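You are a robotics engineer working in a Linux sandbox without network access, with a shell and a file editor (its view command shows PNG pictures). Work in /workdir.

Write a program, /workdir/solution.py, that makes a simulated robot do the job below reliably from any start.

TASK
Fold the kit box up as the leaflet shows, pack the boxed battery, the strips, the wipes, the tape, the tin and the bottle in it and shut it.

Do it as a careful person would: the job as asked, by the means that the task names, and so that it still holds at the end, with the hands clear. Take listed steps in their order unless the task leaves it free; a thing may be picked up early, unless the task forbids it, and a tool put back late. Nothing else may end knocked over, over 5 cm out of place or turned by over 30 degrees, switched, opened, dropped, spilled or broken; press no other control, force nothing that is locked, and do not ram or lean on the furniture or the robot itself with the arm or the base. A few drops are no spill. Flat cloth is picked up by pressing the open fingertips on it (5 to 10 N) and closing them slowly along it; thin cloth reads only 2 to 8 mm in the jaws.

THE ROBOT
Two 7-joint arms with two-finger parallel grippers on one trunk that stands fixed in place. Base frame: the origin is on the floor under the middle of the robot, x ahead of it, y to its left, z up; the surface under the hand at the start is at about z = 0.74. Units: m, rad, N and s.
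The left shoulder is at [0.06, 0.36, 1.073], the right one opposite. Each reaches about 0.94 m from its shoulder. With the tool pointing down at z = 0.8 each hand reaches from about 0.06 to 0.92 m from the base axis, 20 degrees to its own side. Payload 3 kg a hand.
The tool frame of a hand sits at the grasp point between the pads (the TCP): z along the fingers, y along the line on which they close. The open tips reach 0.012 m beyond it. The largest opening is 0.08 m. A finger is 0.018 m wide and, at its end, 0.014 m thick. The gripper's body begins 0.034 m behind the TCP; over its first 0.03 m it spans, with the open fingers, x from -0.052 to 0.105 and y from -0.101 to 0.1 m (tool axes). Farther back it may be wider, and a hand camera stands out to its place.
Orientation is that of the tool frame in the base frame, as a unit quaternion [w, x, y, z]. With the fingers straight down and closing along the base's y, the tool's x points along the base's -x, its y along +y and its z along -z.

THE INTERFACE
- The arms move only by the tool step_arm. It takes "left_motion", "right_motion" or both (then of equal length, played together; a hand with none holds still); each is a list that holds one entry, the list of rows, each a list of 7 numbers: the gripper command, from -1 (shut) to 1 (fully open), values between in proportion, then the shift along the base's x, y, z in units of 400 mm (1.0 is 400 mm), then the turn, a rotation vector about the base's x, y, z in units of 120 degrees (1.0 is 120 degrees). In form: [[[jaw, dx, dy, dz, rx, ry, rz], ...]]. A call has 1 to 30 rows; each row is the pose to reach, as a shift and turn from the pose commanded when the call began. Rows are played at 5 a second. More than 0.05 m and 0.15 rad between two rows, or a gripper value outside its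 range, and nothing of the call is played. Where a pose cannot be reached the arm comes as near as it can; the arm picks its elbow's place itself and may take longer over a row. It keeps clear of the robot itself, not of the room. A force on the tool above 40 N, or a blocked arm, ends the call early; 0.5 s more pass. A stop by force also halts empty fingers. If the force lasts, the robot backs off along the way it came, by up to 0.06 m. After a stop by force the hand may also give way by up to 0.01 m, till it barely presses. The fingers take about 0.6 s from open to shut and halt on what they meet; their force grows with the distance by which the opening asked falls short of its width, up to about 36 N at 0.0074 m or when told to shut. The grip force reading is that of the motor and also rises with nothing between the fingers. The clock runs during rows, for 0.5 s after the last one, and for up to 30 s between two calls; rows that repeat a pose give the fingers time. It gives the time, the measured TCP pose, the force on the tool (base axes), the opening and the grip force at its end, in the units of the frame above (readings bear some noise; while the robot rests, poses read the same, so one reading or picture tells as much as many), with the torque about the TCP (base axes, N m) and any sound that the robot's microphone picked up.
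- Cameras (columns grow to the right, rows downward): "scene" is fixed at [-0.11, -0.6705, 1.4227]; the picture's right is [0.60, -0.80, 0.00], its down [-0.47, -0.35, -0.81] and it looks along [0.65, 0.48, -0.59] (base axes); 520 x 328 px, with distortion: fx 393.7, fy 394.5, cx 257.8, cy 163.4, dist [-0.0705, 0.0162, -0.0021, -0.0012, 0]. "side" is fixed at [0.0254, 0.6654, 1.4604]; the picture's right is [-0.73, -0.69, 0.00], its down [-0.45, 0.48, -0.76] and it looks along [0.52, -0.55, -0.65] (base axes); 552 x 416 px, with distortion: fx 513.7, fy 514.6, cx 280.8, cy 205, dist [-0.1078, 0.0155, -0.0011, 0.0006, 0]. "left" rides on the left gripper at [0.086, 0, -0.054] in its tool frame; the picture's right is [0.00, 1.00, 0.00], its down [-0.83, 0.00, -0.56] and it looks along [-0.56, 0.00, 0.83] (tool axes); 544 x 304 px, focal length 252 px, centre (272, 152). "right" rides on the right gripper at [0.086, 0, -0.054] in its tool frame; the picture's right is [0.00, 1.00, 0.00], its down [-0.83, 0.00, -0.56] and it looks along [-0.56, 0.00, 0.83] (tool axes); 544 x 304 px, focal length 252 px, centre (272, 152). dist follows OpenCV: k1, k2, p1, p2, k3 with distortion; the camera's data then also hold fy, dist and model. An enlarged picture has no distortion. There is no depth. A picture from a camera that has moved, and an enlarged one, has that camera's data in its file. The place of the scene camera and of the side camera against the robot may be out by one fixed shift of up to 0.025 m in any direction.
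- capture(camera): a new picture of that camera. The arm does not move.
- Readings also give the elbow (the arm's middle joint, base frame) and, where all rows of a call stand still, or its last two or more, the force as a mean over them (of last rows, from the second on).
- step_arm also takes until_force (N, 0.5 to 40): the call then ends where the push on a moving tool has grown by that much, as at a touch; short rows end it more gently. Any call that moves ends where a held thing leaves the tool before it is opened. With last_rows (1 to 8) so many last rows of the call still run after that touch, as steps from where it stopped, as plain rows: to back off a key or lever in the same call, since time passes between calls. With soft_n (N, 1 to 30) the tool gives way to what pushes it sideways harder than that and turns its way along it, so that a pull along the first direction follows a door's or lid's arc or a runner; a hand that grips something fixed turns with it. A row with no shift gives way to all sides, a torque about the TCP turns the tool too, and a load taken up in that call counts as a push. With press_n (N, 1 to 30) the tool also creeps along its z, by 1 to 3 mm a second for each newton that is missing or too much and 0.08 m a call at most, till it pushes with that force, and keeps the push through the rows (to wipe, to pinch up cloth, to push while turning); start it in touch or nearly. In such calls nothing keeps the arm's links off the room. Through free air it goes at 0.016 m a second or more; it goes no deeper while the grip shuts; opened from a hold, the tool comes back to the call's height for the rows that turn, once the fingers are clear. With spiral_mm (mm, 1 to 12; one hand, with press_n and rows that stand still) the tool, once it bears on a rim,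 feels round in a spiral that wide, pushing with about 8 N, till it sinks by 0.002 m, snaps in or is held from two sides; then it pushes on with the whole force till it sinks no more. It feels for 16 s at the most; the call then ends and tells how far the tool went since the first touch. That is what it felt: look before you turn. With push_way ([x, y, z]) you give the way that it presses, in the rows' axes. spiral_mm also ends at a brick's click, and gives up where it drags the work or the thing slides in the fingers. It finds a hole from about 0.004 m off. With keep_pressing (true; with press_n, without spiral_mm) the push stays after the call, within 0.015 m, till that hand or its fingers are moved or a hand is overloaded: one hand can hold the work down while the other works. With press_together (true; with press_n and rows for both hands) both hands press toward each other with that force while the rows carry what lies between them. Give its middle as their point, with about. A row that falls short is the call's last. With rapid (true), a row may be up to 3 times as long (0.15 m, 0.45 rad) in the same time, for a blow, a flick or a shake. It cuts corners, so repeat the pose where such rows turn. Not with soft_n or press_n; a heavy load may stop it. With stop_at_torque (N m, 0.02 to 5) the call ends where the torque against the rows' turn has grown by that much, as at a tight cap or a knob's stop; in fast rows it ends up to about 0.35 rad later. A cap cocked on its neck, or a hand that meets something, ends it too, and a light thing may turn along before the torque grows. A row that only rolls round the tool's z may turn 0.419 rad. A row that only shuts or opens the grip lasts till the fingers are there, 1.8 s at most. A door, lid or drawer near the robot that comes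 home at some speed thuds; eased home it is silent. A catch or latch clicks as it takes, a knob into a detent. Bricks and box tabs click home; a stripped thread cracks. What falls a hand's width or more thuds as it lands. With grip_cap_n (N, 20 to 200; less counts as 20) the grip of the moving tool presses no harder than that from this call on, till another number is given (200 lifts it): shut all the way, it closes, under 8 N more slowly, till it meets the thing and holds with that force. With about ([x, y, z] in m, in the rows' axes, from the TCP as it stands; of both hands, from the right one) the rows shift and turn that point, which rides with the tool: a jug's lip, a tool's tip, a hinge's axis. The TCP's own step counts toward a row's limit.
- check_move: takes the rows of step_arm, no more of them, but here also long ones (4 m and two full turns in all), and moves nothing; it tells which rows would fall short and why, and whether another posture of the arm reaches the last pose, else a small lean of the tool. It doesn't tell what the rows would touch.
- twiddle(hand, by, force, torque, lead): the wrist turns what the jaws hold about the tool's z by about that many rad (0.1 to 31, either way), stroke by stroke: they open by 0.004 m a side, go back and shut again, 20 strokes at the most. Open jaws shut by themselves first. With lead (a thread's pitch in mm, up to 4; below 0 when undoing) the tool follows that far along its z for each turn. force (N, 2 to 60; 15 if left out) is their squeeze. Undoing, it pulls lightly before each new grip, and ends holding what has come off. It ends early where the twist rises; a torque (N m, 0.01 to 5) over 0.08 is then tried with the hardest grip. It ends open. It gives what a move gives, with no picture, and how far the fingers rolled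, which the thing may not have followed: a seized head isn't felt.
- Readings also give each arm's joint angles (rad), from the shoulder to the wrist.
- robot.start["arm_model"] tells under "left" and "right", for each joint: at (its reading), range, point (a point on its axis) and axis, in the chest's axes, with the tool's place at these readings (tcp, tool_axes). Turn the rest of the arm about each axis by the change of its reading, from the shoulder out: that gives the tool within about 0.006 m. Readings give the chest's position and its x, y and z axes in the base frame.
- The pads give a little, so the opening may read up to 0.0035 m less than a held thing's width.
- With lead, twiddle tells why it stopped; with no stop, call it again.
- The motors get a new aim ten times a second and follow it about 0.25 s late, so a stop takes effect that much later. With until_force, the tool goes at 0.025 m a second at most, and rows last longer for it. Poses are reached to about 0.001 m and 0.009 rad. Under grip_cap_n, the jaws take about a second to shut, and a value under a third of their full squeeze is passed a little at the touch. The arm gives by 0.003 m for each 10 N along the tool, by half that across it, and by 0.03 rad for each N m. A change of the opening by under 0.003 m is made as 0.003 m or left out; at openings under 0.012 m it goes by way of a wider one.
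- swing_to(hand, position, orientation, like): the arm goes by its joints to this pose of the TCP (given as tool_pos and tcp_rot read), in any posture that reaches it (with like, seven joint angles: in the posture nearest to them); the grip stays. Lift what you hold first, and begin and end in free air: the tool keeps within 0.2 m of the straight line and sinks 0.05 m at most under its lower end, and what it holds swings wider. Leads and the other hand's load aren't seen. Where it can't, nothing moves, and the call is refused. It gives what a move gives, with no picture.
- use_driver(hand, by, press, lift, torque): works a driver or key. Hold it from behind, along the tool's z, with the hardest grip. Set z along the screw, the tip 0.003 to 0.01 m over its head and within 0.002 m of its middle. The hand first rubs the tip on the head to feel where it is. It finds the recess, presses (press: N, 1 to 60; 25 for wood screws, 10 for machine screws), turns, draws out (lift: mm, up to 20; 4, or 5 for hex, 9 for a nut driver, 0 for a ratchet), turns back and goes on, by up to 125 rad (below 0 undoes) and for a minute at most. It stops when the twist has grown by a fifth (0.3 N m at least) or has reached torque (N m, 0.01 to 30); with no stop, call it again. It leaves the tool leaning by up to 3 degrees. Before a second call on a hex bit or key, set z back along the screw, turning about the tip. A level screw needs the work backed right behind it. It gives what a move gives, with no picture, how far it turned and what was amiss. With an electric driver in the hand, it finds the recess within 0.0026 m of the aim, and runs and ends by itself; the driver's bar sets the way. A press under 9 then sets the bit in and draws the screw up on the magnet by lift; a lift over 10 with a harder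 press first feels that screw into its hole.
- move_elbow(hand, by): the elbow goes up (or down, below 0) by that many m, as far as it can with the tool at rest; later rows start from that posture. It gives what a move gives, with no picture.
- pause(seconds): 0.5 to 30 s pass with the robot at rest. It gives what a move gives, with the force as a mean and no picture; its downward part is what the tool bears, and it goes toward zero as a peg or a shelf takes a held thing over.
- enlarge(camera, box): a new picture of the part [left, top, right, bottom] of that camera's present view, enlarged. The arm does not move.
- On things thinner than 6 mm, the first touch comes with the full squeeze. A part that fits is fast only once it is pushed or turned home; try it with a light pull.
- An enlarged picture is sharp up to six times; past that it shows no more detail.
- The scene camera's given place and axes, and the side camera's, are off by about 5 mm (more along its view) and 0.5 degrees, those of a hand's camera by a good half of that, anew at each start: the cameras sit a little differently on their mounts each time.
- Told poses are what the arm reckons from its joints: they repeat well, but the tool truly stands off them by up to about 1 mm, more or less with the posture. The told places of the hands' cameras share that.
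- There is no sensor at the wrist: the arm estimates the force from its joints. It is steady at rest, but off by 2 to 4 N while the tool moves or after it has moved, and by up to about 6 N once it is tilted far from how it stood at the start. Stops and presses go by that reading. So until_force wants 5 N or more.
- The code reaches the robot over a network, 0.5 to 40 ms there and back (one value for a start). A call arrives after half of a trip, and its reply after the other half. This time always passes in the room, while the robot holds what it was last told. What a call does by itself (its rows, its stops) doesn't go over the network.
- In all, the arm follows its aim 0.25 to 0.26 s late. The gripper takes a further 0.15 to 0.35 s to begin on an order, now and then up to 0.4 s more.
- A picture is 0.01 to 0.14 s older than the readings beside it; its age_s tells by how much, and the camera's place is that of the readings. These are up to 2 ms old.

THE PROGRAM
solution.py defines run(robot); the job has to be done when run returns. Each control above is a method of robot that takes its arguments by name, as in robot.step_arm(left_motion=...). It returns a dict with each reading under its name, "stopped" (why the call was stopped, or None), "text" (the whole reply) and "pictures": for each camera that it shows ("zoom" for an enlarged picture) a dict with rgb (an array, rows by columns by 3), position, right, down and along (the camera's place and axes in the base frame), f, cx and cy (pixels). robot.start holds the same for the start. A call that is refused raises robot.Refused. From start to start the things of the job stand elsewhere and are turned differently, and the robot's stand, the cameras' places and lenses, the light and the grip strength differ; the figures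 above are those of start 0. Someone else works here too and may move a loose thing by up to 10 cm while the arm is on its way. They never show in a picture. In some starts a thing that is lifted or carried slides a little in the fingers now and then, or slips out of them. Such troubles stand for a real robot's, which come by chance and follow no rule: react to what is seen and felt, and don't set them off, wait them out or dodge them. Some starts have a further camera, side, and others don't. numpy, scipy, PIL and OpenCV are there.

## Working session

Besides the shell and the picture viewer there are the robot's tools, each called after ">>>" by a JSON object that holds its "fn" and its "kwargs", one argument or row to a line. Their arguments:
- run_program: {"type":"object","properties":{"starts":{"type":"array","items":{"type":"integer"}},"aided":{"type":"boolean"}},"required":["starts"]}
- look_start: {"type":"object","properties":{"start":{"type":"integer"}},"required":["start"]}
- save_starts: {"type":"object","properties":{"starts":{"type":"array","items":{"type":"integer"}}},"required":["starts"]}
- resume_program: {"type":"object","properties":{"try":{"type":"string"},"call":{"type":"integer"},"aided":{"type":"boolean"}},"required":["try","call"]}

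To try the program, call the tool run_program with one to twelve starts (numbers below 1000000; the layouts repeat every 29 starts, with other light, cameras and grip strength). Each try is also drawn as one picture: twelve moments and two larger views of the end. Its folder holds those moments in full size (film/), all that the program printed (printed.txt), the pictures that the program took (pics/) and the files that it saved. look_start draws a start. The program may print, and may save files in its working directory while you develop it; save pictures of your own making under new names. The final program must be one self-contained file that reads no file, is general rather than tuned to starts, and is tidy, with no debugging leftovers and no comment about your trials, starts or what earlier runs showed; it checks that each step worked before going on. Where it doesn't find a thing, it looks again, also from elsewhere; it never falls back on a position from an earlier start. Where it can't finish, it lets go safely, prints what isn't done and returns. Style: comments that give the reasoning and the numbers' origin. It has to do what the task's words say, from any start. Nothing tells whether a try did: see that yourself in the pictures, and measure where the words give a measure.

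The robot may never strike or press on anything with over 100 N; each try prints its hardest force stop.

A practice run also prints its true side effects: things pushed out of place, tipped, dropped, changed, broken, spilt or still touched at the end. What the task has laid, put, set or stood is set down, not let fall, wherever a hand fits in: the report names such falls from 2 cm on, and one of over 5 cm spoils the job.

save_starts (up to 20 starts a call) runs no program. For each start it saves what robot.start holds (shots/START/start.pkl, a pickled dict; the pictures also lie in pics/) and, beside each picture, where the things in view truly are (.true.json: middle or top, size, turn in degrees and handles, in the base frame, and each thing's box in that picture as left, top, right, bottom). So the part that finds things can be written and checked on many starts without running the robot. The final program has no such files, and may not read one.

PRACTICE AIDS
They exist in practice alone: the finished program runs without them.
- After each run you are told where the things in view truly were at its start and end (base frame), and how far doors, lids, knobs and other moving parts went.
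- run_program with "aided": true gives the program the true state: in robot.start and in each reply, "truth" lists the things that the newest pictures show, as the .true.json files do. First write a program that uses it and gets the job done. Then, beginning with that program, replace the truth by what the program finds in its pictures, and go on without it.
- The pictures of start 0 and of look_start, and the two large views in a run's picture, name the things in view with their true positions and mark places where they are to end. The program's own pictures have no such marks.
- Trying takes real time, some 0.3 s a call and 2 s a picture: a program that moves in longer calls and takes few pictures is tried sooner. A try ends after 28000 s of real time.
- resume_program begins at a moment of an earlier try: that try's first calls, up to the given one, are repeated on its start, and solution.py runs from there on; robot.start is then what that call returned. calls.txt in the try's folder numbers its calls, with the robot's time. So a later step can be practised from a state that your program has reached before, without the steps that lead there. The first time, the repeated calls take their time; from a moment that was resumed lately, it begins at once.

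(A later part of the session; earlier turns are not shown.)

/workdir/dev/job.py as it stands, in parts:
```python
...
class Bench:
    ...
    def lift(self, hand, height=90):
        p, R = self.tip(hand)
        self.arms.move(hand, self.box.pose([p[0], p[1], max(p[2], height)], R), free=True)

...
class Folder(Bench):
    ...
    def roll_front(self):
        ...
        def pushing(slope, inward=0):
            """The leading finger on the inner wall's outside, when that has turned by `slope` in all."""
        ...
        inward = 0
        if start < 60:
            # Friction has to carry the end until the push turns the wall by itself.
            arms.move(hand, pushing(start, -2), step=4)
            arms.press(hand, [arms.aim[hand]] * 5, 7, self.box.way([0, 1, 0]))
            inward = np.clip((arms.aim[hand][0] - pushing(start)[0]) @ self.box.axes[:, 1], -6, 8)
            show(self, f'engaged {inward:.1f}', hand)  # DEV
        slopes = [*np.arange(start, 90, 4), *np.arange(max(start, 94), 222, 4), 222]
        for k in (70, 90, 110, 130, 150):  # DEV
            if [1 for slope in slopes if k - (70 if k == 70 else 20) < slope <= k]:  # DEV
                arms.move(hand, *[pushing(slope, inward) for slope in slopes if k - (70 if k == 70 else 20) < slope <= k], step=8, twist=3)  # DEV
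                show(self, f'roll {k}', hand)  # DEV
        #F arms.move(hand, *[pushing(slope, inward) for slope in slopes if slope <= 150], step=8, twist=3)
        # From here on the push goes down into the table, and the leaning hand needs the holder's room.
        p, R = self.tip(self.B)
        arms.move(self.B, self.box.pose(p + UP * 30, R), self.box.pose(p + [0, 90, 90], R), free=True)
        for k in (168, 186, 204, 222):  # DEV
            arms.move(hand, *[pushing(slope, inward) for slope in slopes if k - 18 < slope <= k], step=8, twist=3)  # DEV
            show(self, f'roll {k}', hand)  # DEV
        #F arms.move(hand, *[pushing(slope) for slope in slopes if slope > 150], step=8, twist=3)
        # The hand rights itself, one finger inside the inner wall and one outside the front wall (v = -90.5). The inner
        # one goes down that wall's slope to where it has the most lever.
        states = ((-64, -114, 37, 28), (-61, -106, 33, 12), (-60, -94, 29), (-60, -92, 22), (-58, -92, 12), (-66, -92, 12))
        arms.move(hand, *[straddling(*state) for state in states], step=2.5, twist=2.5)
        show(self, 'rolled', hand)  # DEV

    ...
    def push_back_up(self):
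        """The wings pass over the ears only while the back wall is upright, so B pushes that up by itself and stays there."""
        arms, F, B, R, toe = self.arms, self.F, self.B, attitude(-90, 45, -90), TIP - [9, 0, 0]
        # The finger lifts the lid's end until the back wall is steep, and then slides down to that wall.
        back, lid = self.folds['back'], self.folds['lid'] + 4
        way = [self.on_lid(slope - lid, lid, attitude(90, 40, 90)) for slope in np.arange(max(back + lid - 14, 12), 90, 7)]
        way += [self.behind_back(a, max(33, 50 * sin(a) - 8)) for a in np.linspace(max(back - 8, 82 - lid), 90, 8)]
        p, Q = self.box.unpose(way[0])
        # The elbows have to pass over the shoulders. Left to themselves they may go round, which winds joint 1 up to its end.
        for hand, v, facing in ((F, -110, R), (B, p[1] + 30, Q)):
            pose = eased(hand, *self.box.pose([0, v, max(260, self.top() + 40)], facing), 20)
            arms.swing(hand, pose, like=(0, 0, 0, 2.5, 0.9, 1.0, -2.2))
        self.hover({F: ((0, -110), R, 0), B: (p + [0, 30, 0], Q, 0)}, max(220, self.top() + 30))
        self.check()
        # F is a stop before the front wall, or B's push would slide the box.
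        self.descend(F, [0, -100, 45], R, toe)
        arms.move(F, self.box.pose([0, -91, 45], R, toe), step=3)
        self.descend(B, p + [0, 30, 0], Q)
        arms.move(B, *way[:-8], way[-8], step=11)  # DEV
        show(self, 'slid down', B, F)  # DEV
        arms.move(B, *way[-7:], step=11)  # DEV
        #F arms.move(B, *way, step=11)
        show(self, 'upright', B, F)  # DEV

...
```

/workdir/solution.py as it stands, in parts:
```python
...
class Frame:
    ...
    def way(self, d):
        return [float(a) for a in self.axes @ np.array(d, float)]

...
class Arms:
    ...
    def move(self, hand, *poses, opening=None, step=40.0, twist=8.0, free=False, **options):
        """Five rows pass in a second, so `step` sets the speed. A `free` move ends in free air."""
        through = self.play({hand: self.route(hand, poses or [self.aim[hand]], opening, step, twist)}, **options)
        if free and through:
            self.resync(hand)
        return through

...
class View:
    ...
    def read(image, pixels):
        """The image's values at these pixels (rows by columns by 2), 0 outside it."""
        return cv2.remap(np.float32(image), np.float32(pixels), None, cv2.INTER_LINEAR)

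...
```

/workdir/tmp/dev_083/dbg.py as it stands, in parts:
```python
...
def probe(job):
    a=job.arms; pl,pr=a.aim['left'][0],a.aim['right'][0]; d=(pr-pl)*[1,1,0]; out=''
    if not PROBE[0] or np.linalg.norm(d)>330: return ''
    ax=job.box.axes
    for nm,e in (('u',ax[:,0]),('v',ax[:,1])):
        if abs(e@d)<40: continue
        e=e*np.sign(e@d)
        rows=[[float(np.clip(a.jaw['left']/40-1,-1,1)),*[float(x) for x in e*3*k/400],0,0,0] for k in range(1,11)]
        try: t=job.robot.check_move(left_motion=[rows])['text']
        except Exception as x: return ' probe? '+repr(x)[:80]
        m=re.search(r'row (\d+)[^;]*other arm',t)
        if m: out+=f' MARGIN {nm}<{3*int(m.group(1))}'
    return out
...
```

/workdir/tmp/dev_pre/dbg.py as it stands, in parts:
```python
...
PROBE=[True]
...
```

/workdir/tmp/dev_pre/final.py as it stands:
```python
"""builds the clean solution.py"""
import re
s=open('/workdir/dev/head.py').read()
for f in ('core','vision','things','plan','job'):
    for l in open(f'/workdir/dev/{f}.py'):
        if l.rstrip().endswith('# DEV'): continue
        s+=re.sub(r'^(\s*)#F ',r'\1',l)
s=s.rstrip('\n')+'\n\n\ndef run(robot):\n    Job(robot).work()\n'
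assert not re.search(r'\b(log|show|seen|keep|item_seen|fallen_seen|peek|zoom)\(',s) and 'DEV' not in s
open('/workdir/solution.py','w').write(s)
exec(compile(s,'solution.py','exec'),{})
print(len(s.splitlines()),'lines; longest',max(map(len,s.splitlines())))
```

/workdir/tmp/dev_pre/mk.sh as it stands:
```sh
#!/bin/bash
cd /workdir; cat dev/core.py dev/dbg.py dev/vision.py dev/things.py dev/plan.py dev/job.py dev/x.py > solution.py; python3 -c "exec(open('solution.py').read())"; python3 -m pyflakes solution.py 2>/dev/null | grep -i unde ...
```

View /workdir/runs/089_start2007/film.png

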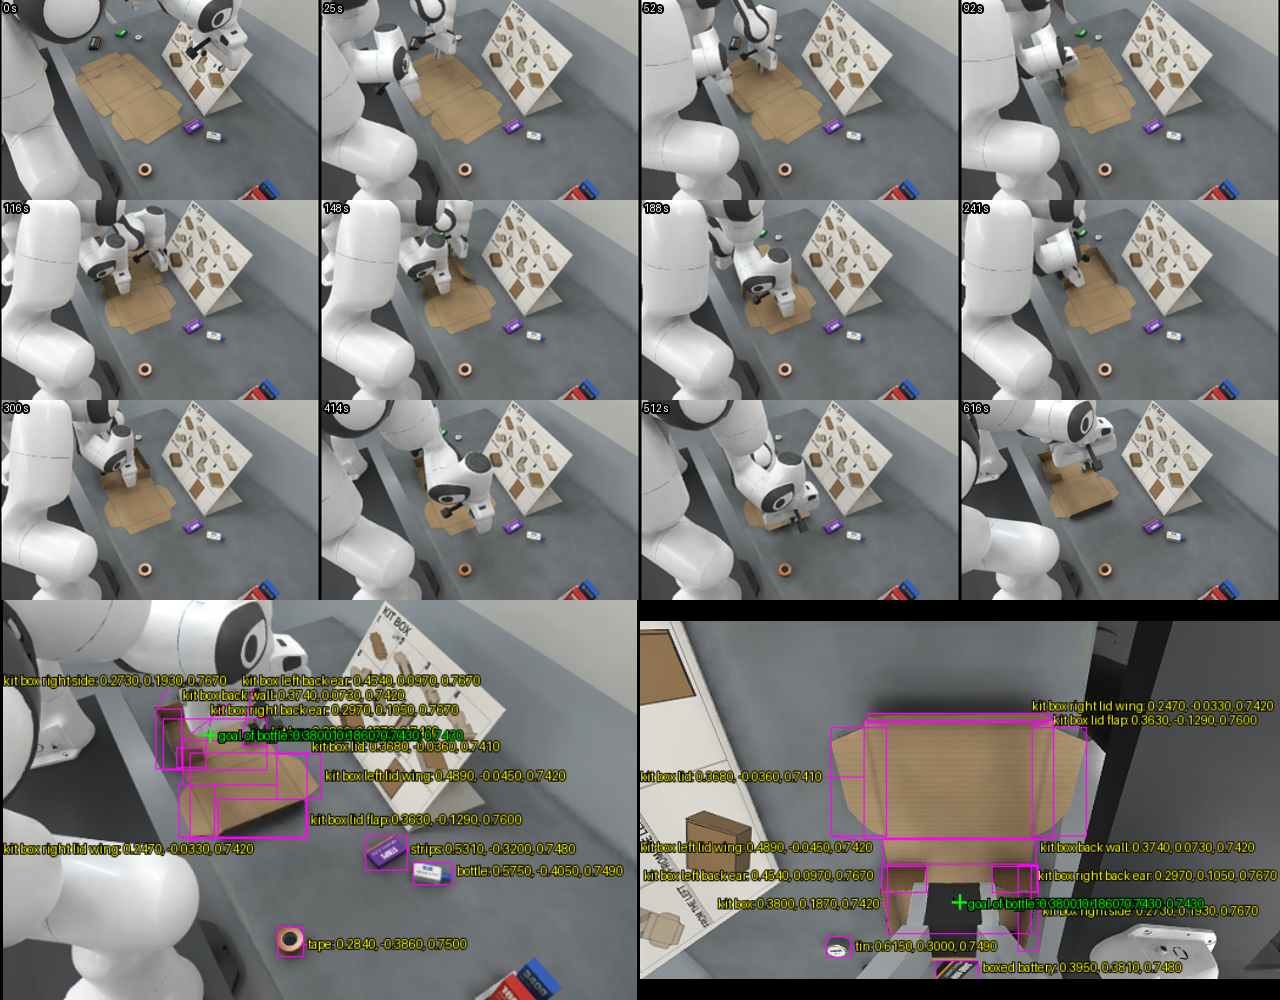

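```bash
cd /workdir/runs/089_start2007; ls . film; grep -n -E "blocked|reach|stopped" calls.txt | cut -c1-260 | head -30; sed -n 255,300p calls.txt | cut -c1-220
```

```text
.:
calls.txt
film
film.png
pics
printed.txt
solution.py

film:
00_0s.png
01_25s.png
02_52s.png
03_92s.png
04_116s.png
05_148s.png
06_188s.png
07_241s.png
08_300s.png
09_414s.png
10_512s.png
11_616s.png
255 453.9 s step_arm
256 455.4 s step_arm
257 457.3 s step_arm
258 458.4 s step_arm
259 459.6 s step_arm
260 460.7 s step_arm
261 460.8 s capture
262 462.4 s step_arm
263 463.3 s step_arm
264 464.9 s step_arm
265 466.0 s step_arm
266 467.3 s step_arm
267 468.5 s step_arm
268 469.8 s step_arm
269 471.1 s step_arm
270 472.5 s step_arm
271 478.2 s step_arm
272 479.4 s step_arm
273 480.5 s step_arm
274 485.1 s step_arm
275 486.6 s step_arm
276 488.2 s step_arm
277 489.5 s step_arm
278 493.1 s step_arm
279 496.4 s step_arm
280 496.4 s capture
281 496.5 s capture
282 501.6 s step_arm
283 501.6 s capture
284 501.7 s capture
285 503.1 s step_arm
286 504.7 s step_arm
287 506.6 s step_arm
288 507.8 s step_arm
289 508.9 s step_arm
290 510.1 s step_arm
291 510.1 s capture
292 511.6 s step_arm
293 513.1 s step_arm
294 517.2 s step_arm
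295 519.0 s step_arm
296 520.5 s step_arm
297 522.1 s step_arm
298 523.4 s step_arm
299 527.0 s step_arm
300 530.3 s step_arm
```

```bash
cd /workdir; cat dev/dbg.py; cat dev/xw.py; cat dev/sv.py; cat dev/dl.sh
```

```text
import pickle, copy, time, traceback
from PIL import Image
def log(*a):
    with open('log.txt','a') as f: print(*a,file=f)
SH={'lid flap':'flap','right lid wing':'Rwing','left lid wing':'Lwing','lid':'lid','left front ear':'LFe','right front ear':'RFe','left back ear':'LBe','right back ear':'RBe','back wall':'back','left side':'Ls','right side':'Rs','front wall':'front','wall top':'top','inner wall':'inner'}
def things(r):
    t=r.get('truth') or []
    return t['things'] if isinstance(t,dict) else t
def tr(r):
    o={}
    for x in things(r):
        n=x['name']
        if n=='kit box': o['box']=(x['centre'],x['yaw'],x['tilt'])
        elif 'now' in x and n.startswith('kit box'): o[SH[n[8:]]]=x['now']
    return o
def freeze(v):
    if isinstance(v,(Frame,Leaflet)): return ('@obj',type(v).__name__,copy.deepcopy(v.__dict__))
    if isinstance(v,Spot): return ('@spot',tuple(v))
    if isinstance(v,dict): return {k:freeze(x) for k,x in v.items()}
    return v if isinstance(v,np.ndarray) and v.size>100 else copy.deepcopy(v)
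def thaw(v):
    if isinstance(v,tuple) and v and isinstance(v[0],str) and v[0]=='@obj':
        o=object.__new__(globals()[v[1]]); o.__dict__.update(v[2]); return o
    if isinstance(v,tuple) and v and isinstance(v[0],str) and v[0]=='@spot': return Spot(*v[1])
    if isinstance(v,dict): return {k:thaw(x) for k,x in v.items()}
    return copy.deepcopy(v)
class Spy:
    """counts calls, keeps the newest reply and the program state before each call"""
    def __init__(s,robot,n0=0,states=None):
        s._r=robot; s.n=n0; s.start=robot.start; s.Refused=robot.Refused; s.reply=robot.start; s.states=states or {}; s.job=None; s.known={}; s.pics=[]
    def mark(s):
        if s.job is not None:
            a=s.job.arms
            s.states[s.n]=dict(arms=copy.deepcopy(dict(aim=a.aim,jaw=a.jaw,unsure=a.unsure,clicks=a.clicks,cramped=a.cramped,last={k:v for k,v in a.last.items() if k not in('pictures','arm_model','truth')})),job=freeze({k:v for k,v in s.job.__dict__.items() if k not in('arms','robot')}))
    def __getattr__(s,name):
        f=getattr(s._r,name)
        def call(**kw):
            s.mark(); r=f(**kw); s.n+=1
            if name=='check_move': return r
            s.reply=r
            s.known.update({x['name']:dict(x,n=s.n) for x in things(r)})
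            if r.get('stopped') and 'as much as was asked' not in r['stopped']: log(f'   #{s.n} STOP',r['stopped'][:160])
            for l in r.get('text','').split('\n'):
                if any(w in l.lower() for w in('sound','heard','short','click','thud','out of reach')): log(f'   #{s.n} {l[:220]}')
            return r
        return call
    def dump(s):
        s.mark(); pickle.dump(s.states,open('states.pkl','wb')); pickle.dump(s.pics,open('views.pkl','wb'))
def keep(job,picture,hand):
    spy=job.robot
    spy.pics.append(dict(n=spy.n,picture=dict(picture,rgb=np.array(picture['rgb'],np.uint8)),hand=hand,reading={k:v for k,v in job.arms.last.items() if k not in('pictures','arm_model','truth')},truth=things(spy.reply),mount=job.mounts[hand].copy(),folds=dict(job.folds),box=freeze(getattr(job,'box',None))))
LAST={}
def show(job,tag,*hands):
    a=job.arms; spy=a.robot; t=tr(spy.reply); s=f"#{spy.n} {tag}: t={a.last['clock']:.0f} "
    for h in hands:
        p,R=job.box.unpose(a.pose(h)); F=job.box.axes.T@a.force(h)
        s+=f"{h[0]}({p[0]:.1f},{p[1]:.1f},{p[2]:.1f}) F({F[0]:.0f},{F[1]:.0f},{F[2]:.0f}) op{a.opening(h):.1f} "
    bx=t.pop('box',None)
    if bx:
        d=job.box.local(np.array(bx[0])*1000); e=wrap(bx[1]-job.box.yaw)
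        if np.hypot(*d[:2])>1.5 or abs(e)>1 or bx[2]: s+=f"off({d[0]:.0f},{d[1]:.0f},{e:.0f}d,tilt{bx[2]}) "
    s+=' '.join(f'{k}={v:.0f}' for k,v in t.items() if abs(v-LAST.get(k,0))>1.5); LAST.update({k:v for k,v in t.items() if abs(v-LAST.get(k,0))>1.5})
    log(s+probe(job))
PROBE=[True]
def probe(job):
    a=job.arms; pl,pr=a.aim['left'][0],a.aim['right'][0]; d=(pr-pl)*[1,1,0]; out=''
    if not PROBE[0] and len(job.done)!=10 or np.linalg.norm(d)>330: return ''
    ax=job.box.axes
    for nm,e in (('u',ax[:,0]),('v',ax[:,1])):
        if abs(e@d)<40: continue
        e=e*np.sign(e@d)
        rows=[[float(np.clip(a.jaw['left']/40-1,-1,1)),*[float(x) for x in e*3*k/400],0,0,0] for k in range(1,11)]
        try: t=job.robot.check_move(left_motion=[rows])['text']
        except Exception as x: return ' probe? '+repr(x)[:80]
        m=re.search(r'row (\d+)[^;]*other arm',t)
        if m: out+=f' MARGIN {nm}<{3*int(m.group(1))}'
    return out
def true_frame(r):
    """box pose from the truth, yaw refined with the pivots of parts hinged on the floor"""
    T={x['name']:x for x in things(r)}; b=T['kit box']; c=np.array(b['centre'][:2])*1000; yaw=b['yaw']
    P={'left side':(-106.5,0),'right side':(106.5,0),'front wall':(0,-89),'back wall':(0,89)}
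    num=0; den=1/0.29**2
    for n,q in P.items():
        x=T.get('kit box '+n)
        if x:
            d=np.array(x['pivot'][:2])*1000-c; e=(np.degrees(np.arctan2(d[1],d[0])-np.arctan2(q[1],q[0]))-yaw+180)%360-180
            w=(np.hypot(*q)*np.pi/180/0.41)**2; num+=w*e; den+=w
    yaw+=num/den
    return Frame(c[0],c[1],yaw,mirror=abs((yaw+180)%360-180)<90)
def true_folds(ts,mirror):
    o={}
    for x in ts:
        if 'now' in x and x['name'].startswith('kit box'):
            n=x['name'][8:].replace('lid ','').replace('wall top','top').replace(' wall','')
            o[n.replace('right','far' if mirror else 'near').replace('left','near' if mirror else 'far')]=x['now']
    return o
def seen(job,tag,fit,views):
    spy=job.robot; s=f"#{spy.n} {tag} share {fit.share:.2f} +-{fit.unsure:.1f} moved {np.round(job.box.local(fit.place.origin)[:2],1).tolist()},{wrap(fit.place.yaw-job.box.yaw):.1f}"
    ts=[x for x in spy.known.values() if x['n']>spy.n-len(views)]; tf=true_folds(ts,job.box.mirror)
    if any(x['name']=='kit box' for x in ts):
        T=true_frame({'truth':ts}); s+=f" err {np.round(T.local(fit.place.origin)[:2],1).tolist()},{wrap(fit.place.yaw-T.yaw):.1f}"
    if tag=='inspect': s+=' '+' '.join(f"{k}={v:.0f}"+(f"/{tf[k]:.0f}" if k in tf else '') for k,v in fit.folds.items() if abs(v-job.folds.get(k,0))>1.5 or abs(v-tf.get(k,v))>3)
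    log(s)
def item_seen(job,name,spots,view):
    x=job.robot.known.get('boxed battery' if name=='battery' else name)
    log('  seen',name,[(round(s.score,2),np.round(s.middle-np.array(x['centre'])*1000,1).tolist() if x else s.middle.round().tolist(),round(wrap(s.yaw-x['yaw'],180)) if x and name not in ROUND else 0) for s in spots],(job.box.local(np.array(x['centre'])*1000).round().tolist(),x['tilt']) if x else '')
def sheet(ims,name,cols=3):
    ims=list(ims)
    if not ims: return
    while len(ims)%cols and len(ims)>cols: ims.append(ims[0]*0)
    Image.fromarray(np.vstack([np.hstack(ims[i:i+cols]) for i in range(0,len(ims),cols)])).save(name)
def harness(robot,body,resume=None):
    n0,states=0,None
    if resume:
        states={k:v for k,v in pickle.load(open(f'/workdir/runs/{resume[0]}/states.pkl','rb')).items() if k<=resume[1]}; n0=resume[1]
    spy=Spy(robot,n0,states)
    if resume: spy.start={**states[n0]['arms']['last'],**robot.start}
    job=Job(spy)
    if resume:
        st=copy.deepcopy(states[n0]); a=job.arms; a.aim,a.jaw,a.unsure,a.clicks=[st['arms'][k] for k in('aim','jaw','unsure','clicks')]; job.__dict__.update(thaw(st['job']))
    spy.job=job
    try: body(job)
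    except Exception: log(traceback.format_exc())
    finally: spy.dump()
def zoom(job,name,centre,half=110,cam='scene'):
    pic=job.robot.capture(camera=cam)['pictures'][cam]
    q=np.column_stack([pic[k] for k in('right','down','along')]).T@(job.box.point(centre)-np.array(pic['position'])*1000)
    x,y=pic['cx']+pic['f']*q[0]/q[2],pic['cy']+pic['f']*q[1]/q[2]; h=half*pic['f']/q[2]
    z=job.robot.enlarge(camera=cam,box=[int(x-1.3*h),int(y-h),int(x+1.3*h),int(y+h)])['pictures']['zoom']
    Image.fromarray(np.uint8(z['rgb'])).save(name+'.png')
def allangles(job):
    log('    ',{SH[n[8:]]:(x['now'],x['n']) for n,x in job.robot.known.items() if 'now' in x and n.startswith('kit box') and x['n']>=job.robot.n-2})
def peek(job,name=None):
    for cam in ('scene','side','left','right'):
        try: job.robot.capture(camera=cam)
        except Exception: continue
        t=tr(job.robot.reply)
        if 'lid' in t: break
    log('     peek',cam,{k:v for k,v in t.items() if k in('lid','back','flap','Lwing','Rwing')})
    if name: zoom(job,name,[0,0,50],130)
def fallen_seen(job,name,spot):
    x=job.robot.known.get('boxed battery' if name=='battery' else name)
    t=f"true {job.box.local(np.array(x['centre'])*1000).round().tolist()} tilt {x['tilt']} (#{x['n']})" if x else ''
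    if not spot: return log(f'#{job.robot.n} FALLEN',name,'none',t)
    e=(spot.middle-np.array(x['centre'])*1000)@job.box.axes if x else job.box.local(spot.middle)
    log(f'#{job.robot.n} FALLEN',name,f'score {spot.score:.2f} err',e.round().tolist(),'tilt',round(np.degrees(np.arccos(min(1,spot.tilt[2,2])))),'yaw',round(wrap(spot.yaw-x['yaw'],180)) if x and name not in ROUND else '',t)
def body(j):
    j.work()
def run(robot): harness(robot,body)
# sv.py RUN START n... -> /tmp/a.png
import sys,pickle,glob,numpy as np
from PIL import Image
V=pickle.load(open(glob.glob(f'/workdir/runs/{sys.argv[1]}_start{sys.argv[2]}*')[0]+'/views.pkl','rb'))
ns=[int(a) for a in sys.argv[3:]]
if not ns: print([(v['n'],v['hand'][0]) for v in V]); sys.exit()
ims=[Image.fromarray(v['picture']['rgb']).resize((748,418),Image.LANCZOS) for v in V if v['n'] in ns]
W=Image.new('RGB',(748*min(2,len(ims)),418*((len(ims)+1)//2)))
for i,im in enumerate(ims): W.paste(im,(748*(i%2),418*(i//2)))
W.save('/tmp/a.png')
#!/bin/bash
# short digest of a forced-drop batch: dl.sh RUN
for d in /workdir/runs/$1_start*; do echo "--- ${d##*start}"; grep -E "DROP|LIES|UPSET|drag |uncover|FAILED|Traceback" $d/log.txt | grep -v "forced drop" | sed -E -e 's/!!!! UPSET Upset//' -e 's/the force on the tool passed its limit//' -e 's/\(the readings[^[]*//' -e 's/\.0//g' -e 's/ strain.*//' -e "s/'//g" | cut -c1-100 | awk '/DROP/{printf "%s ->",$0;next} /LIES/{$1="";$2=""} {print}'; done
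```

```bash
cd /workdir; python3 - <<'E'
import re
s=open('dev/job.py').read()
a=s.index("        for k in (70, 90, 110, 130, 150):  # DEV"); b=s.index("        #F arms.move(hand, *[pushing(slope, inward) for slope in slopes if slope <= 150]")
s=s[:a]+s[b:]
a=s.index("        for k in (168, 186, 204, 222):  # DEV"); b=s.index("        #F arms.move(hand, *[pushing(slope) for slope in slopes if slope > 150]")
s=s[:a]+s[b:]
a=s.index("        arms.move(B, *way[:-8], way[-8], step=11)  # DEV"); b=s.index("        #F arms.move(B, *way, step=11)")
s=s[:a]+s[b:]
s=s.replace("#F arms.move","arms.move")
open('dev/job.py','w').write(s)
d=open('dev/dbg.py').read()
d=d.replace("PROBE=[True]","PROBE=[False]").replace("if not PROBE[0] and len(job.done)!=10 or","if not PROBE[0] or")
open('dev/dbg.py','w').write(d)
E
python3 dev/final.py; diff solution.py dev/solution_089.py && echo same; cp dev/xw.py dev/x.py; bash dev/mk.sh
```

```text
2248 lines; longest 130
same
12:43:03
```

>>> {"fn": "run_program", "kwargs": {
  "starts": [2007],
  "aided": true
}}

```text
start 2007: the program ran to its end; ended at 675 s after 390 calls; force stops 0; side effects: none; picture: runs/090_start2007/film.png
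truly, at the start (base frame, m): kit box middle [0.384, 0.058, 0.741], turned -173.0 degrees; boxed battery middle [0.395, 0.381, 0.748], turned 59.0 degrees; kit box inside top [0.385, 0.056, 0.743], turned -173.0 degrees; strips middle [0.531, -0.32, 0.748], turned -177.0 degrees; wipes middle [0.555, 0.391, 0.749], turned -144.0 degrees; tape middle [0.284, -0.386, 0.75], turned -44.0 degrees; tin middle [0.615, 0.3, 0.749], turned -176.0 degrees; bottle middle [0.575, -0.405, 0.749], turned -44.0 degrees; box leaflet middle [0.721, -0.103, 0.873], turned -97.0 degrees; kit box left front ear middle [0.502, 0.187, 0.741], turned to -0.0 degrees (shut 90.0, open 0.0); kit box left lid wing middle [0.531, -0.153, 0.741], turned to 0.0 degrees (shut 90.0, open 0.0); kit box left side middle [0.515, 0.073, 0.741], turned to 0.0 degrees (shut 90.0, open 0.0); kit box wall top middle [0.368, 0.2, 0.741], turned to -0.0 degrees (shut 90.0, open 0.0); kit box inner wall middle [0.365, 0.227, 0.741], turned to -0.0 degrees (shut 90.0, open 0.0); kit box front wall middle [0.371, 0.172, 0.741], turned to -0.0 degrees (shut 90.0, open 0.0); kit box lid flap middle [0.422, -0.268, 0.741], turned to 0.0 degrees (shut 90.0, open 0.0)
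truly, at the end (base frame, m): kit box middle [0.378, 0.133, 0.741], turned 177.0 degrees; boxed battery middle [0.395, 0.381, 0.748], turned 59.0 degrees; kit box inside top [0.378, 0.131, 0.743], turned 177.0 degrees; strips middle [0.531, -0.32, 0.748], turned -177.0 degrees; wipes middle [0.555, 0.391, 0.749], turned -144.0 degrees; tape middle [0.284, -0.386, 0.75], turned -44.0 degrees; tin middle [0.615, 0.3, 0.749], turned -176.0 degrees; bottle middle [0.575, -0.405, 0.749], turned -44.0 degrees; kit box right lid wing middle [0.258, -0.087, 0.76], turned to 71.6 degrees (shut 90.0, open 0.0); kit box lid flap middle [0.361, -0.179, 0.761], turned to 74.7 degrees (shut 90.0, open 0.0); kit box lid middle [0.366, -0.09, 0.741], turned to -0.0 degrees (shut 90.0, open 0.0); kit box right back ear middle [0.295, 0.051, 0.767], turned to 88.5 degrees (shut 90.0, open 0.0); kit box left back ear middle [0.452, 0.042, 0.767], turned to 87.8 degrees (shut 90.0, open 0.0); kit box left lid wing middle [0.487, -0.1, 0.742], turned to 1.1 degrees (shut 90.0, open 0.0); kit box back wall middle [0.372, 0.019, 0.741], turned to 0.0 degrees (shut 90.0, open 0.0); kit box left side middle [0.485, 0.127, 0.767], turned to 89.2 degrees (shut 90.0, open 0.0)
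truly, parts that move: kit box left front ear turns from 90 (shut) to 0 (open) degrees: -0 at the start, -22.6 to 149.5 on the way, 89.6 at the end; kit box left lid wing turns from 90 (shut) to 0 (open) degrees: 0 at the start, 0 to 1.2 on the way, 1.1 at the end; kit box left side turns from 90 (shut) to 0 (open) degrees: 0 at the start, 0 to 144.4 on the way, 89.2 at the end; kit box wall top turns from 90 (shut) to 0 (open) degrees: -0 at the start, -0.3 to 97.6 on the way, 89.8 at the end; kit box inner wall turns from 90 (shut) to 0 (open) degrees: -0 at the start, -3 to 103.2 on the way, 89.4 at the end; kit box front wall turns from 90 (shut) to 0 (open) degrees: -0 at the start, -1.1 to 91.4 on the way, 89.4 at the end; kit box lid flap turns from 90 (shut) to 0 (open) degrees: 0 at the start, 0 to 128.8 on the way, 74.7 at the end; kit box lid turns from 90 (shut) to 0 (open) degrees: 0 at the start, -0.1 to 0.2 on the way, -0 at the end
Not done: near wing, far wing, back, battery, strips, wipes, tape, tin, bottle, count, lid
```

```bash
cd /workdir/runs/090_start2007; grep -n -E "====|UPSET|plan|swung|STOP|reach" log.txt | cut -c1-260
```

```text
1:==== survey #0 t=0
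9:==== near side #17 t=22
10:plan [385.  58.] 187 []
20:==== far side #48 t=77
21:plan [428. 108.] 174 []
26:plan [428. 109.] 174 []
36:==== near front ear #92 t=157
37:plan [427. 108.] 174 []
43:==== far front ear #110 t=196
44:plan [426. 108.] 174 []
48:==== near back ear #120 t=223
49:plan [427. 108.] 174 []
55:==== far back ear #138 t=258
56:plan [425. 109.] 175 []
60:==== front #148 t=284
61:plan [426. 109.] 175 []
68:   swung left [-0.6 -1.   1.   2.7  0.7  1.5 -0.3] [ 0.5 -0.6 -0.1  2.7  0.   1.2  0.3]
88:==== flap #231 t=420
89:plan [426. 106.] 175 []
99:==== near wing #262 t=477
100:plan [426. 107.] 175 []
104:   #273 right hand out of reach, approached as far as the arm can: row 1 (row 1: the arm would meet the other arm; short by 0.025 m and 0.0 rad)
105:!!!! UPSET Upset('out of reach') ['fold_wing', 'fold_panel', 'meet_edge', 'go', 'play']
106:==== near wing #273 t=491
108:plan [380. 168.] 177 []
113:plan [379. 168.] 177 []
121:   #316 right hand out of reach, approached as far as the arm can: row 10 (row 10: the arm would meet the other arm; short by 0.004 m and 0.0 rad)
122:!!!! UPSET Upset('out of reach') ['fold_wing', 'fold_panel', 'move', 'play']
123:==== near wing #316 t=564
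124:   swung right [ 0.2 -0.5  0.7  2.6  0.5  1.2  0.6] [ 0.8 -0.4  0.1  2.6  0.2  1.1  0.8]
126:plan [444. 168.] 174 []
131:plan [443. 167.] 174 []
135:   #348 right hand out of reach, approached as far as the arm can: row 2 (row 2: the arm would meet the other arm; short by 0.02 m and 0.0 rad)
136:!!!! UPSET Upset('out of reach') ['fold_wing', 'fold_panel', 'hover', 'go', 'play']
137:==== near wing #348 t=613
138:   #350 right hand out of reach, approached as far as the arm can: row 4 (row 4: the arm would meet the other arm; short by 0.008 m and 0.0 rad)
140:plan [380. 132.] 177 []
145:plan [379. 130.] 177 []
149:   #379 right hand out of reach, approached as far as the arm can: row 2 (row 2: the arm would meet the other arm; short by 0.02 m and 0.017 rad)
150:!!!! UPSET Upset('out of reach') ['fold_wing', 'fold_panel', 'hover', 'go', 'play']
151:==== near wing #379 t=661
152:   #381 right hand out of reach, approached as far as the arm can: row 4 (row 4: the arm would meet the other arm; short by 0.009 m and 0.0 rad)
153:   #383 left hand out of reach, approached as far as the arm can: row 1 (row 1: the arm would meet the other arm; short by 0.021 m and 0.087 rad)
154:!!!! UPSET Upset('out of reach') ['take_stock', 'measure', 'inspect', 'stand_back', 'go', 'play']
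155:==== near wing #383 t=666
156:   #385 right hand out of reach, approached as far as the arm can: row 2 (row 2: the arm would meet the other arm; short by 0.007 m and 0.0 rad)
157:   #387 left hand out of reach, approached as far as the arm can: row 1 (row 1: the arm would meet the other arm; short by 0.011 m and 0.052 rad)
158:!!!! UPSET Upset('out of reach') ['take_stock', 'measure', 'inspect', 'stand_back', 'go', 'play']
159:   #389 right hand out of reach, approached as far as the arm can: row 1 (row 1: the arm would meet the other arm; short by 0.004 m and 0.0 rad)
160:   #390 right hand out of reach, approached as far as the arm can: row 2 (row 2: the arm would meet the other arm; short by 0.031 m and 0.0 rad)
```

```bash
cd /workdir; sed -n 86,160p runs/090_start2007/log.txt | cut -c1-230
```

```text
#223 eased: t=411 l(-1.9,-84.7,6.6) F(3,-0,31) op12.2 inner=89 top=90
#231 inspect share 1.00 +-0.4 moved [-0.4, 1.8],0.1 err [0.2, 0.8],0.1 inner=92/89 front=88/89 top=80/90
==== flap #231 t=420
plan [426. 106.] 175 []
#234 check share 0.99 +-1.0 moved [-0.2, -0.5],0.0 err [0.0, 0.3],-0.1
#240 holding: t=433 l(-0.3,194.9,6.4) F(0,-5,29) op0.0 
#241 check share 1.00 +-1.0 moved [0.0, -0.1],-0.1 err [0.0, 0.2],0.0
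#246 down 3.5: t=440 r(0.4,361.7,0.7) F(1,0,2) op0.0 
#250 preload: t=445 r(0.2,357.2,1.3) F(-2,21,4) op0.0 l(-0.6,194.9,6.5) F(0,-5,26) op0.0 
#251 lifted: t=451 r(0.8,349.2,24.7) F(0,22,12) op0.0 flap=34
#254 58: t=458 r(-0.4,337.9,29.1) F(-1,5,3) op0.0 flap=58
#255 folded: t=460 r(-0.0,298.7,24.4) F(-1,3,6) op0.0 flap=128
#262 inspect share 0.98 +-0.4 moved [0.2, -0.2],-0.2 err [0.1, 1.0],0.1 
==== near wing #262 t=477
plan [426. 107.] 175 []
#265 check share 0.95 +-1.3 moved [-1.1, -0.3],0.0 err [-1.0, 0.8],-0.2
#271 holding: t=490 l(-81.8,223.9,5.8) F(-3,0,28) op0.0 flap=75
#272 check share 0.80 +-1.8 moved [0.7, -0.6],-0.2 err [-0.2, 0.2],-0.2
   #273 right hand out of reach, approached as far as the arm can: row 1 (row 1: the arm would meet the other arm; short by 0.025 m and 0.0 rad)
!!!! UPSET Upset('out of reach') ['fold_wing', 'fold_panel', 'meet_edge', 'go', 'play']
==== near wing #273 t=491
#280 inspect share 0.99 +-0.4 moved [1.8, -0.1],-0.1 err [0.5, 1.0],-0.4 
plan [380. 168.] 177 []
#284 check share 0.93 +-0.5 moved [0.7, -1.3],0.0 err [1.2, -0.3],-0.2
#286 pinched: t=514 r(109.3,50.0,22.0) F(-1,1,2) op2.5 off(1,-1,1d,tilt5) 
#287 slid: t=517 r(108.8,49.8,23.2) F(-1,1,1) op2.5 off(0,0,0d,tilt5) 
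#293 inspect share 1.00 +-0.4 moved [0.9, 0.3],0.3 err [-0.2, 1.3],0.2 
plan [379. 168.] 177 []
#296 check share 0.95 +-1.0 moved [-0.2, -0.6],0.1 err [-0.4, 0.6],0.1
#302 holding: t=538 l(-82.0,223.7,6.0) F(-4,1,29) op0.0 
#303 check share 0.79 +-1.9 moved [0.3, -0.4],-0.2 err [-0.2, 0.2],-0.0
#307 down 0.0: t=543 r(161.4,247.6,-1.8) F(1,0,3) op0.0 
#311 preload: t=548 r(155.8,248.2,-2.3) F(15,-1,3) op0.0 l(-82.7,224.0,6.0) F(-5,1,26) op0.0 
#312 lifted: t=554 r(146.6,249.0,19.9) F(15,1,5) op0.0 Rwing=33
#315 58: t=561 r(137.3,273.9,29.0) F(6,-0,-0) op0.0 Rwing=57
   #316 right hand out of reach, approached as far as the arm can: row 10 (row 10: the arm would meet the other arm; short by 0.004 m and 0.0 rad)
!!!! UPSET Upset('out of reach') ['fold_wing', 'fold_panel', 'move', 'play']
==== near wing #316 t=564
   swung right [ 0.2 -0.5  0.7  2.6  0.5  1.2  0.6] [ 0.8 -0.4  0.1  2.6  0.2  1.1  0.8]
#324 inspect share 0.95 +-0.4 moved [-7.5, -3.1],5.6 err [0.3, 1.5],-0.1 near wing=72/72
plan [444. 168.] 174 []
#328 check share 0.90 +-0.5 moved [0.1, -1.5],0.1 err [0.4, -0.1],-0.1
#330 pinched: t=588 r(109.2,50.6,21.9) F(-1,0,4) op2.5 off(1,1,0d,tilt5) Rwing=72
#331 slid: t=592 r(109.0,50.3,22.4) F(1,-0,1) op2.5 off(1,-1,0d,tilt5) 
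#337 inspect share 0.98 +-0.4 moved [0.7, 1.5],-0.3 err [-0.3, 1.4],-0.2 
plan [443. 167.] 174 []
#340 check share 0.79 +-0.8 moved [1.2, 0.1],0.2 err [0.9, 1.5],-0.2
#346 holding: t=612 l(-81.7,224.4,5.9) F(-6,1,26) op0.0 off(-1,-1,0d,tilt0) 
#347 check share 0.87 +-1.6 moved [-0.0, -1.0],-0.2 err [0.9, 0.5],-0.2
   #348 right hand out of reach, approached as far as the arm can: row 2 (row 2: the arm would meet the other arm; short by 0.02 m and 0.0 rad)
!!!! UPSET Upset('out of reach') ['fold_wing', 'fold_panel', 'hover', 'go', 'play']
==== near wing #348 t=613
   #350 right hand out of reach, approached as far as the arm can: row 4 (row 4: the arm would meet the other arm; short by 0.008 m and 0.0 rad)
#355 inspect share 0.99 +-0.4 moved [-0.1, 0.2],-0.1 err [0.8, 0.8],-0.3 
plan [380. 132.] 177 []
#359 check share 0.95 +-0.5 moved [0.6, -1.3],0.0 err [1.3, -0.5],-0.2
#361 pinched: t=634 r(108.8,50.3,22.0) F(1,-1,1) op2.5 off(1,-0,0d,tilt5) 
#362 slid: t=638 r(109.2,50.6,22.5) F(-0,0,3) op2.5 off(1,1,0d,tilt5) 
#368 inspect share 0.98 +-0.4 moved [1.0, 2.0],-0.1 err [0.0, 0.9],0.1 
plan [379. 130.] 177 []
#371 check share 0.66 +-1.2 moved [0.6, 0.5],0.0 err [0.6, 1.4],-0.4
#377 holding: t=660 l(-82.2,224.2,6.0) F(-5,3,26) op0.0 off(-1,-1,0d,tilt0) 
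#378 check share 0.80 +-1.6 moved [1.3, -1.2],0.1 err [1.8, 0.1],-0.3
   #379 right hand out of reach, approached as far as the arm can: row 2 (row 2: the arm would meet the other arm; short by 0.02 m and 0.017 rad)
!!!! UPSET Upset('out of reach') ['fold_wing', 'fold_panel', 'hover', 'go', 'play']
==== near wing #379 t=661
   #381 right hand out of reach, approached as far as the arm can: row 4 (row 4: the arm would meet the other arm; short by 0.009 m and 0.0 rad)
   #383 left hand out of reach, approached as far as the arm can: row 1 (row 1: the arm would meet the other arm; short by 0.021 m and 0.087 rad)
!!!! UPSET Upset('out of reach') ['take_stock', 'measure', 'inspect', 'stand_back', 'go', 'play']
==== near wing #383 t=666
   #385 right hand out of reach, approached as far as the arm can: row 2 (row 2: the arm would meet the other arm; short by 0.007 m and 0.0 rad)
   #387 left hand out of reach, approached as far as the arm can: row 1 (row 1: the arm would meet the other arm; short by 0.011 m and 0.052 rad)
!!!! UPSET Upset('out of reach') ['take_stock', 'measure', 'inspect', 'stand_back', 'go', 'play']
   #389 right hand out of reach, approached as far as the arm can: row 1 (row 1: the arm would meet the other arm; short by 0.004 m and 0.0 rad)
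   #390 right hand out of reach, approached as far as the arm can: row 2 (row 2: the arm would meet the other arm; short by 0.031 m and 0.0 rad)
```

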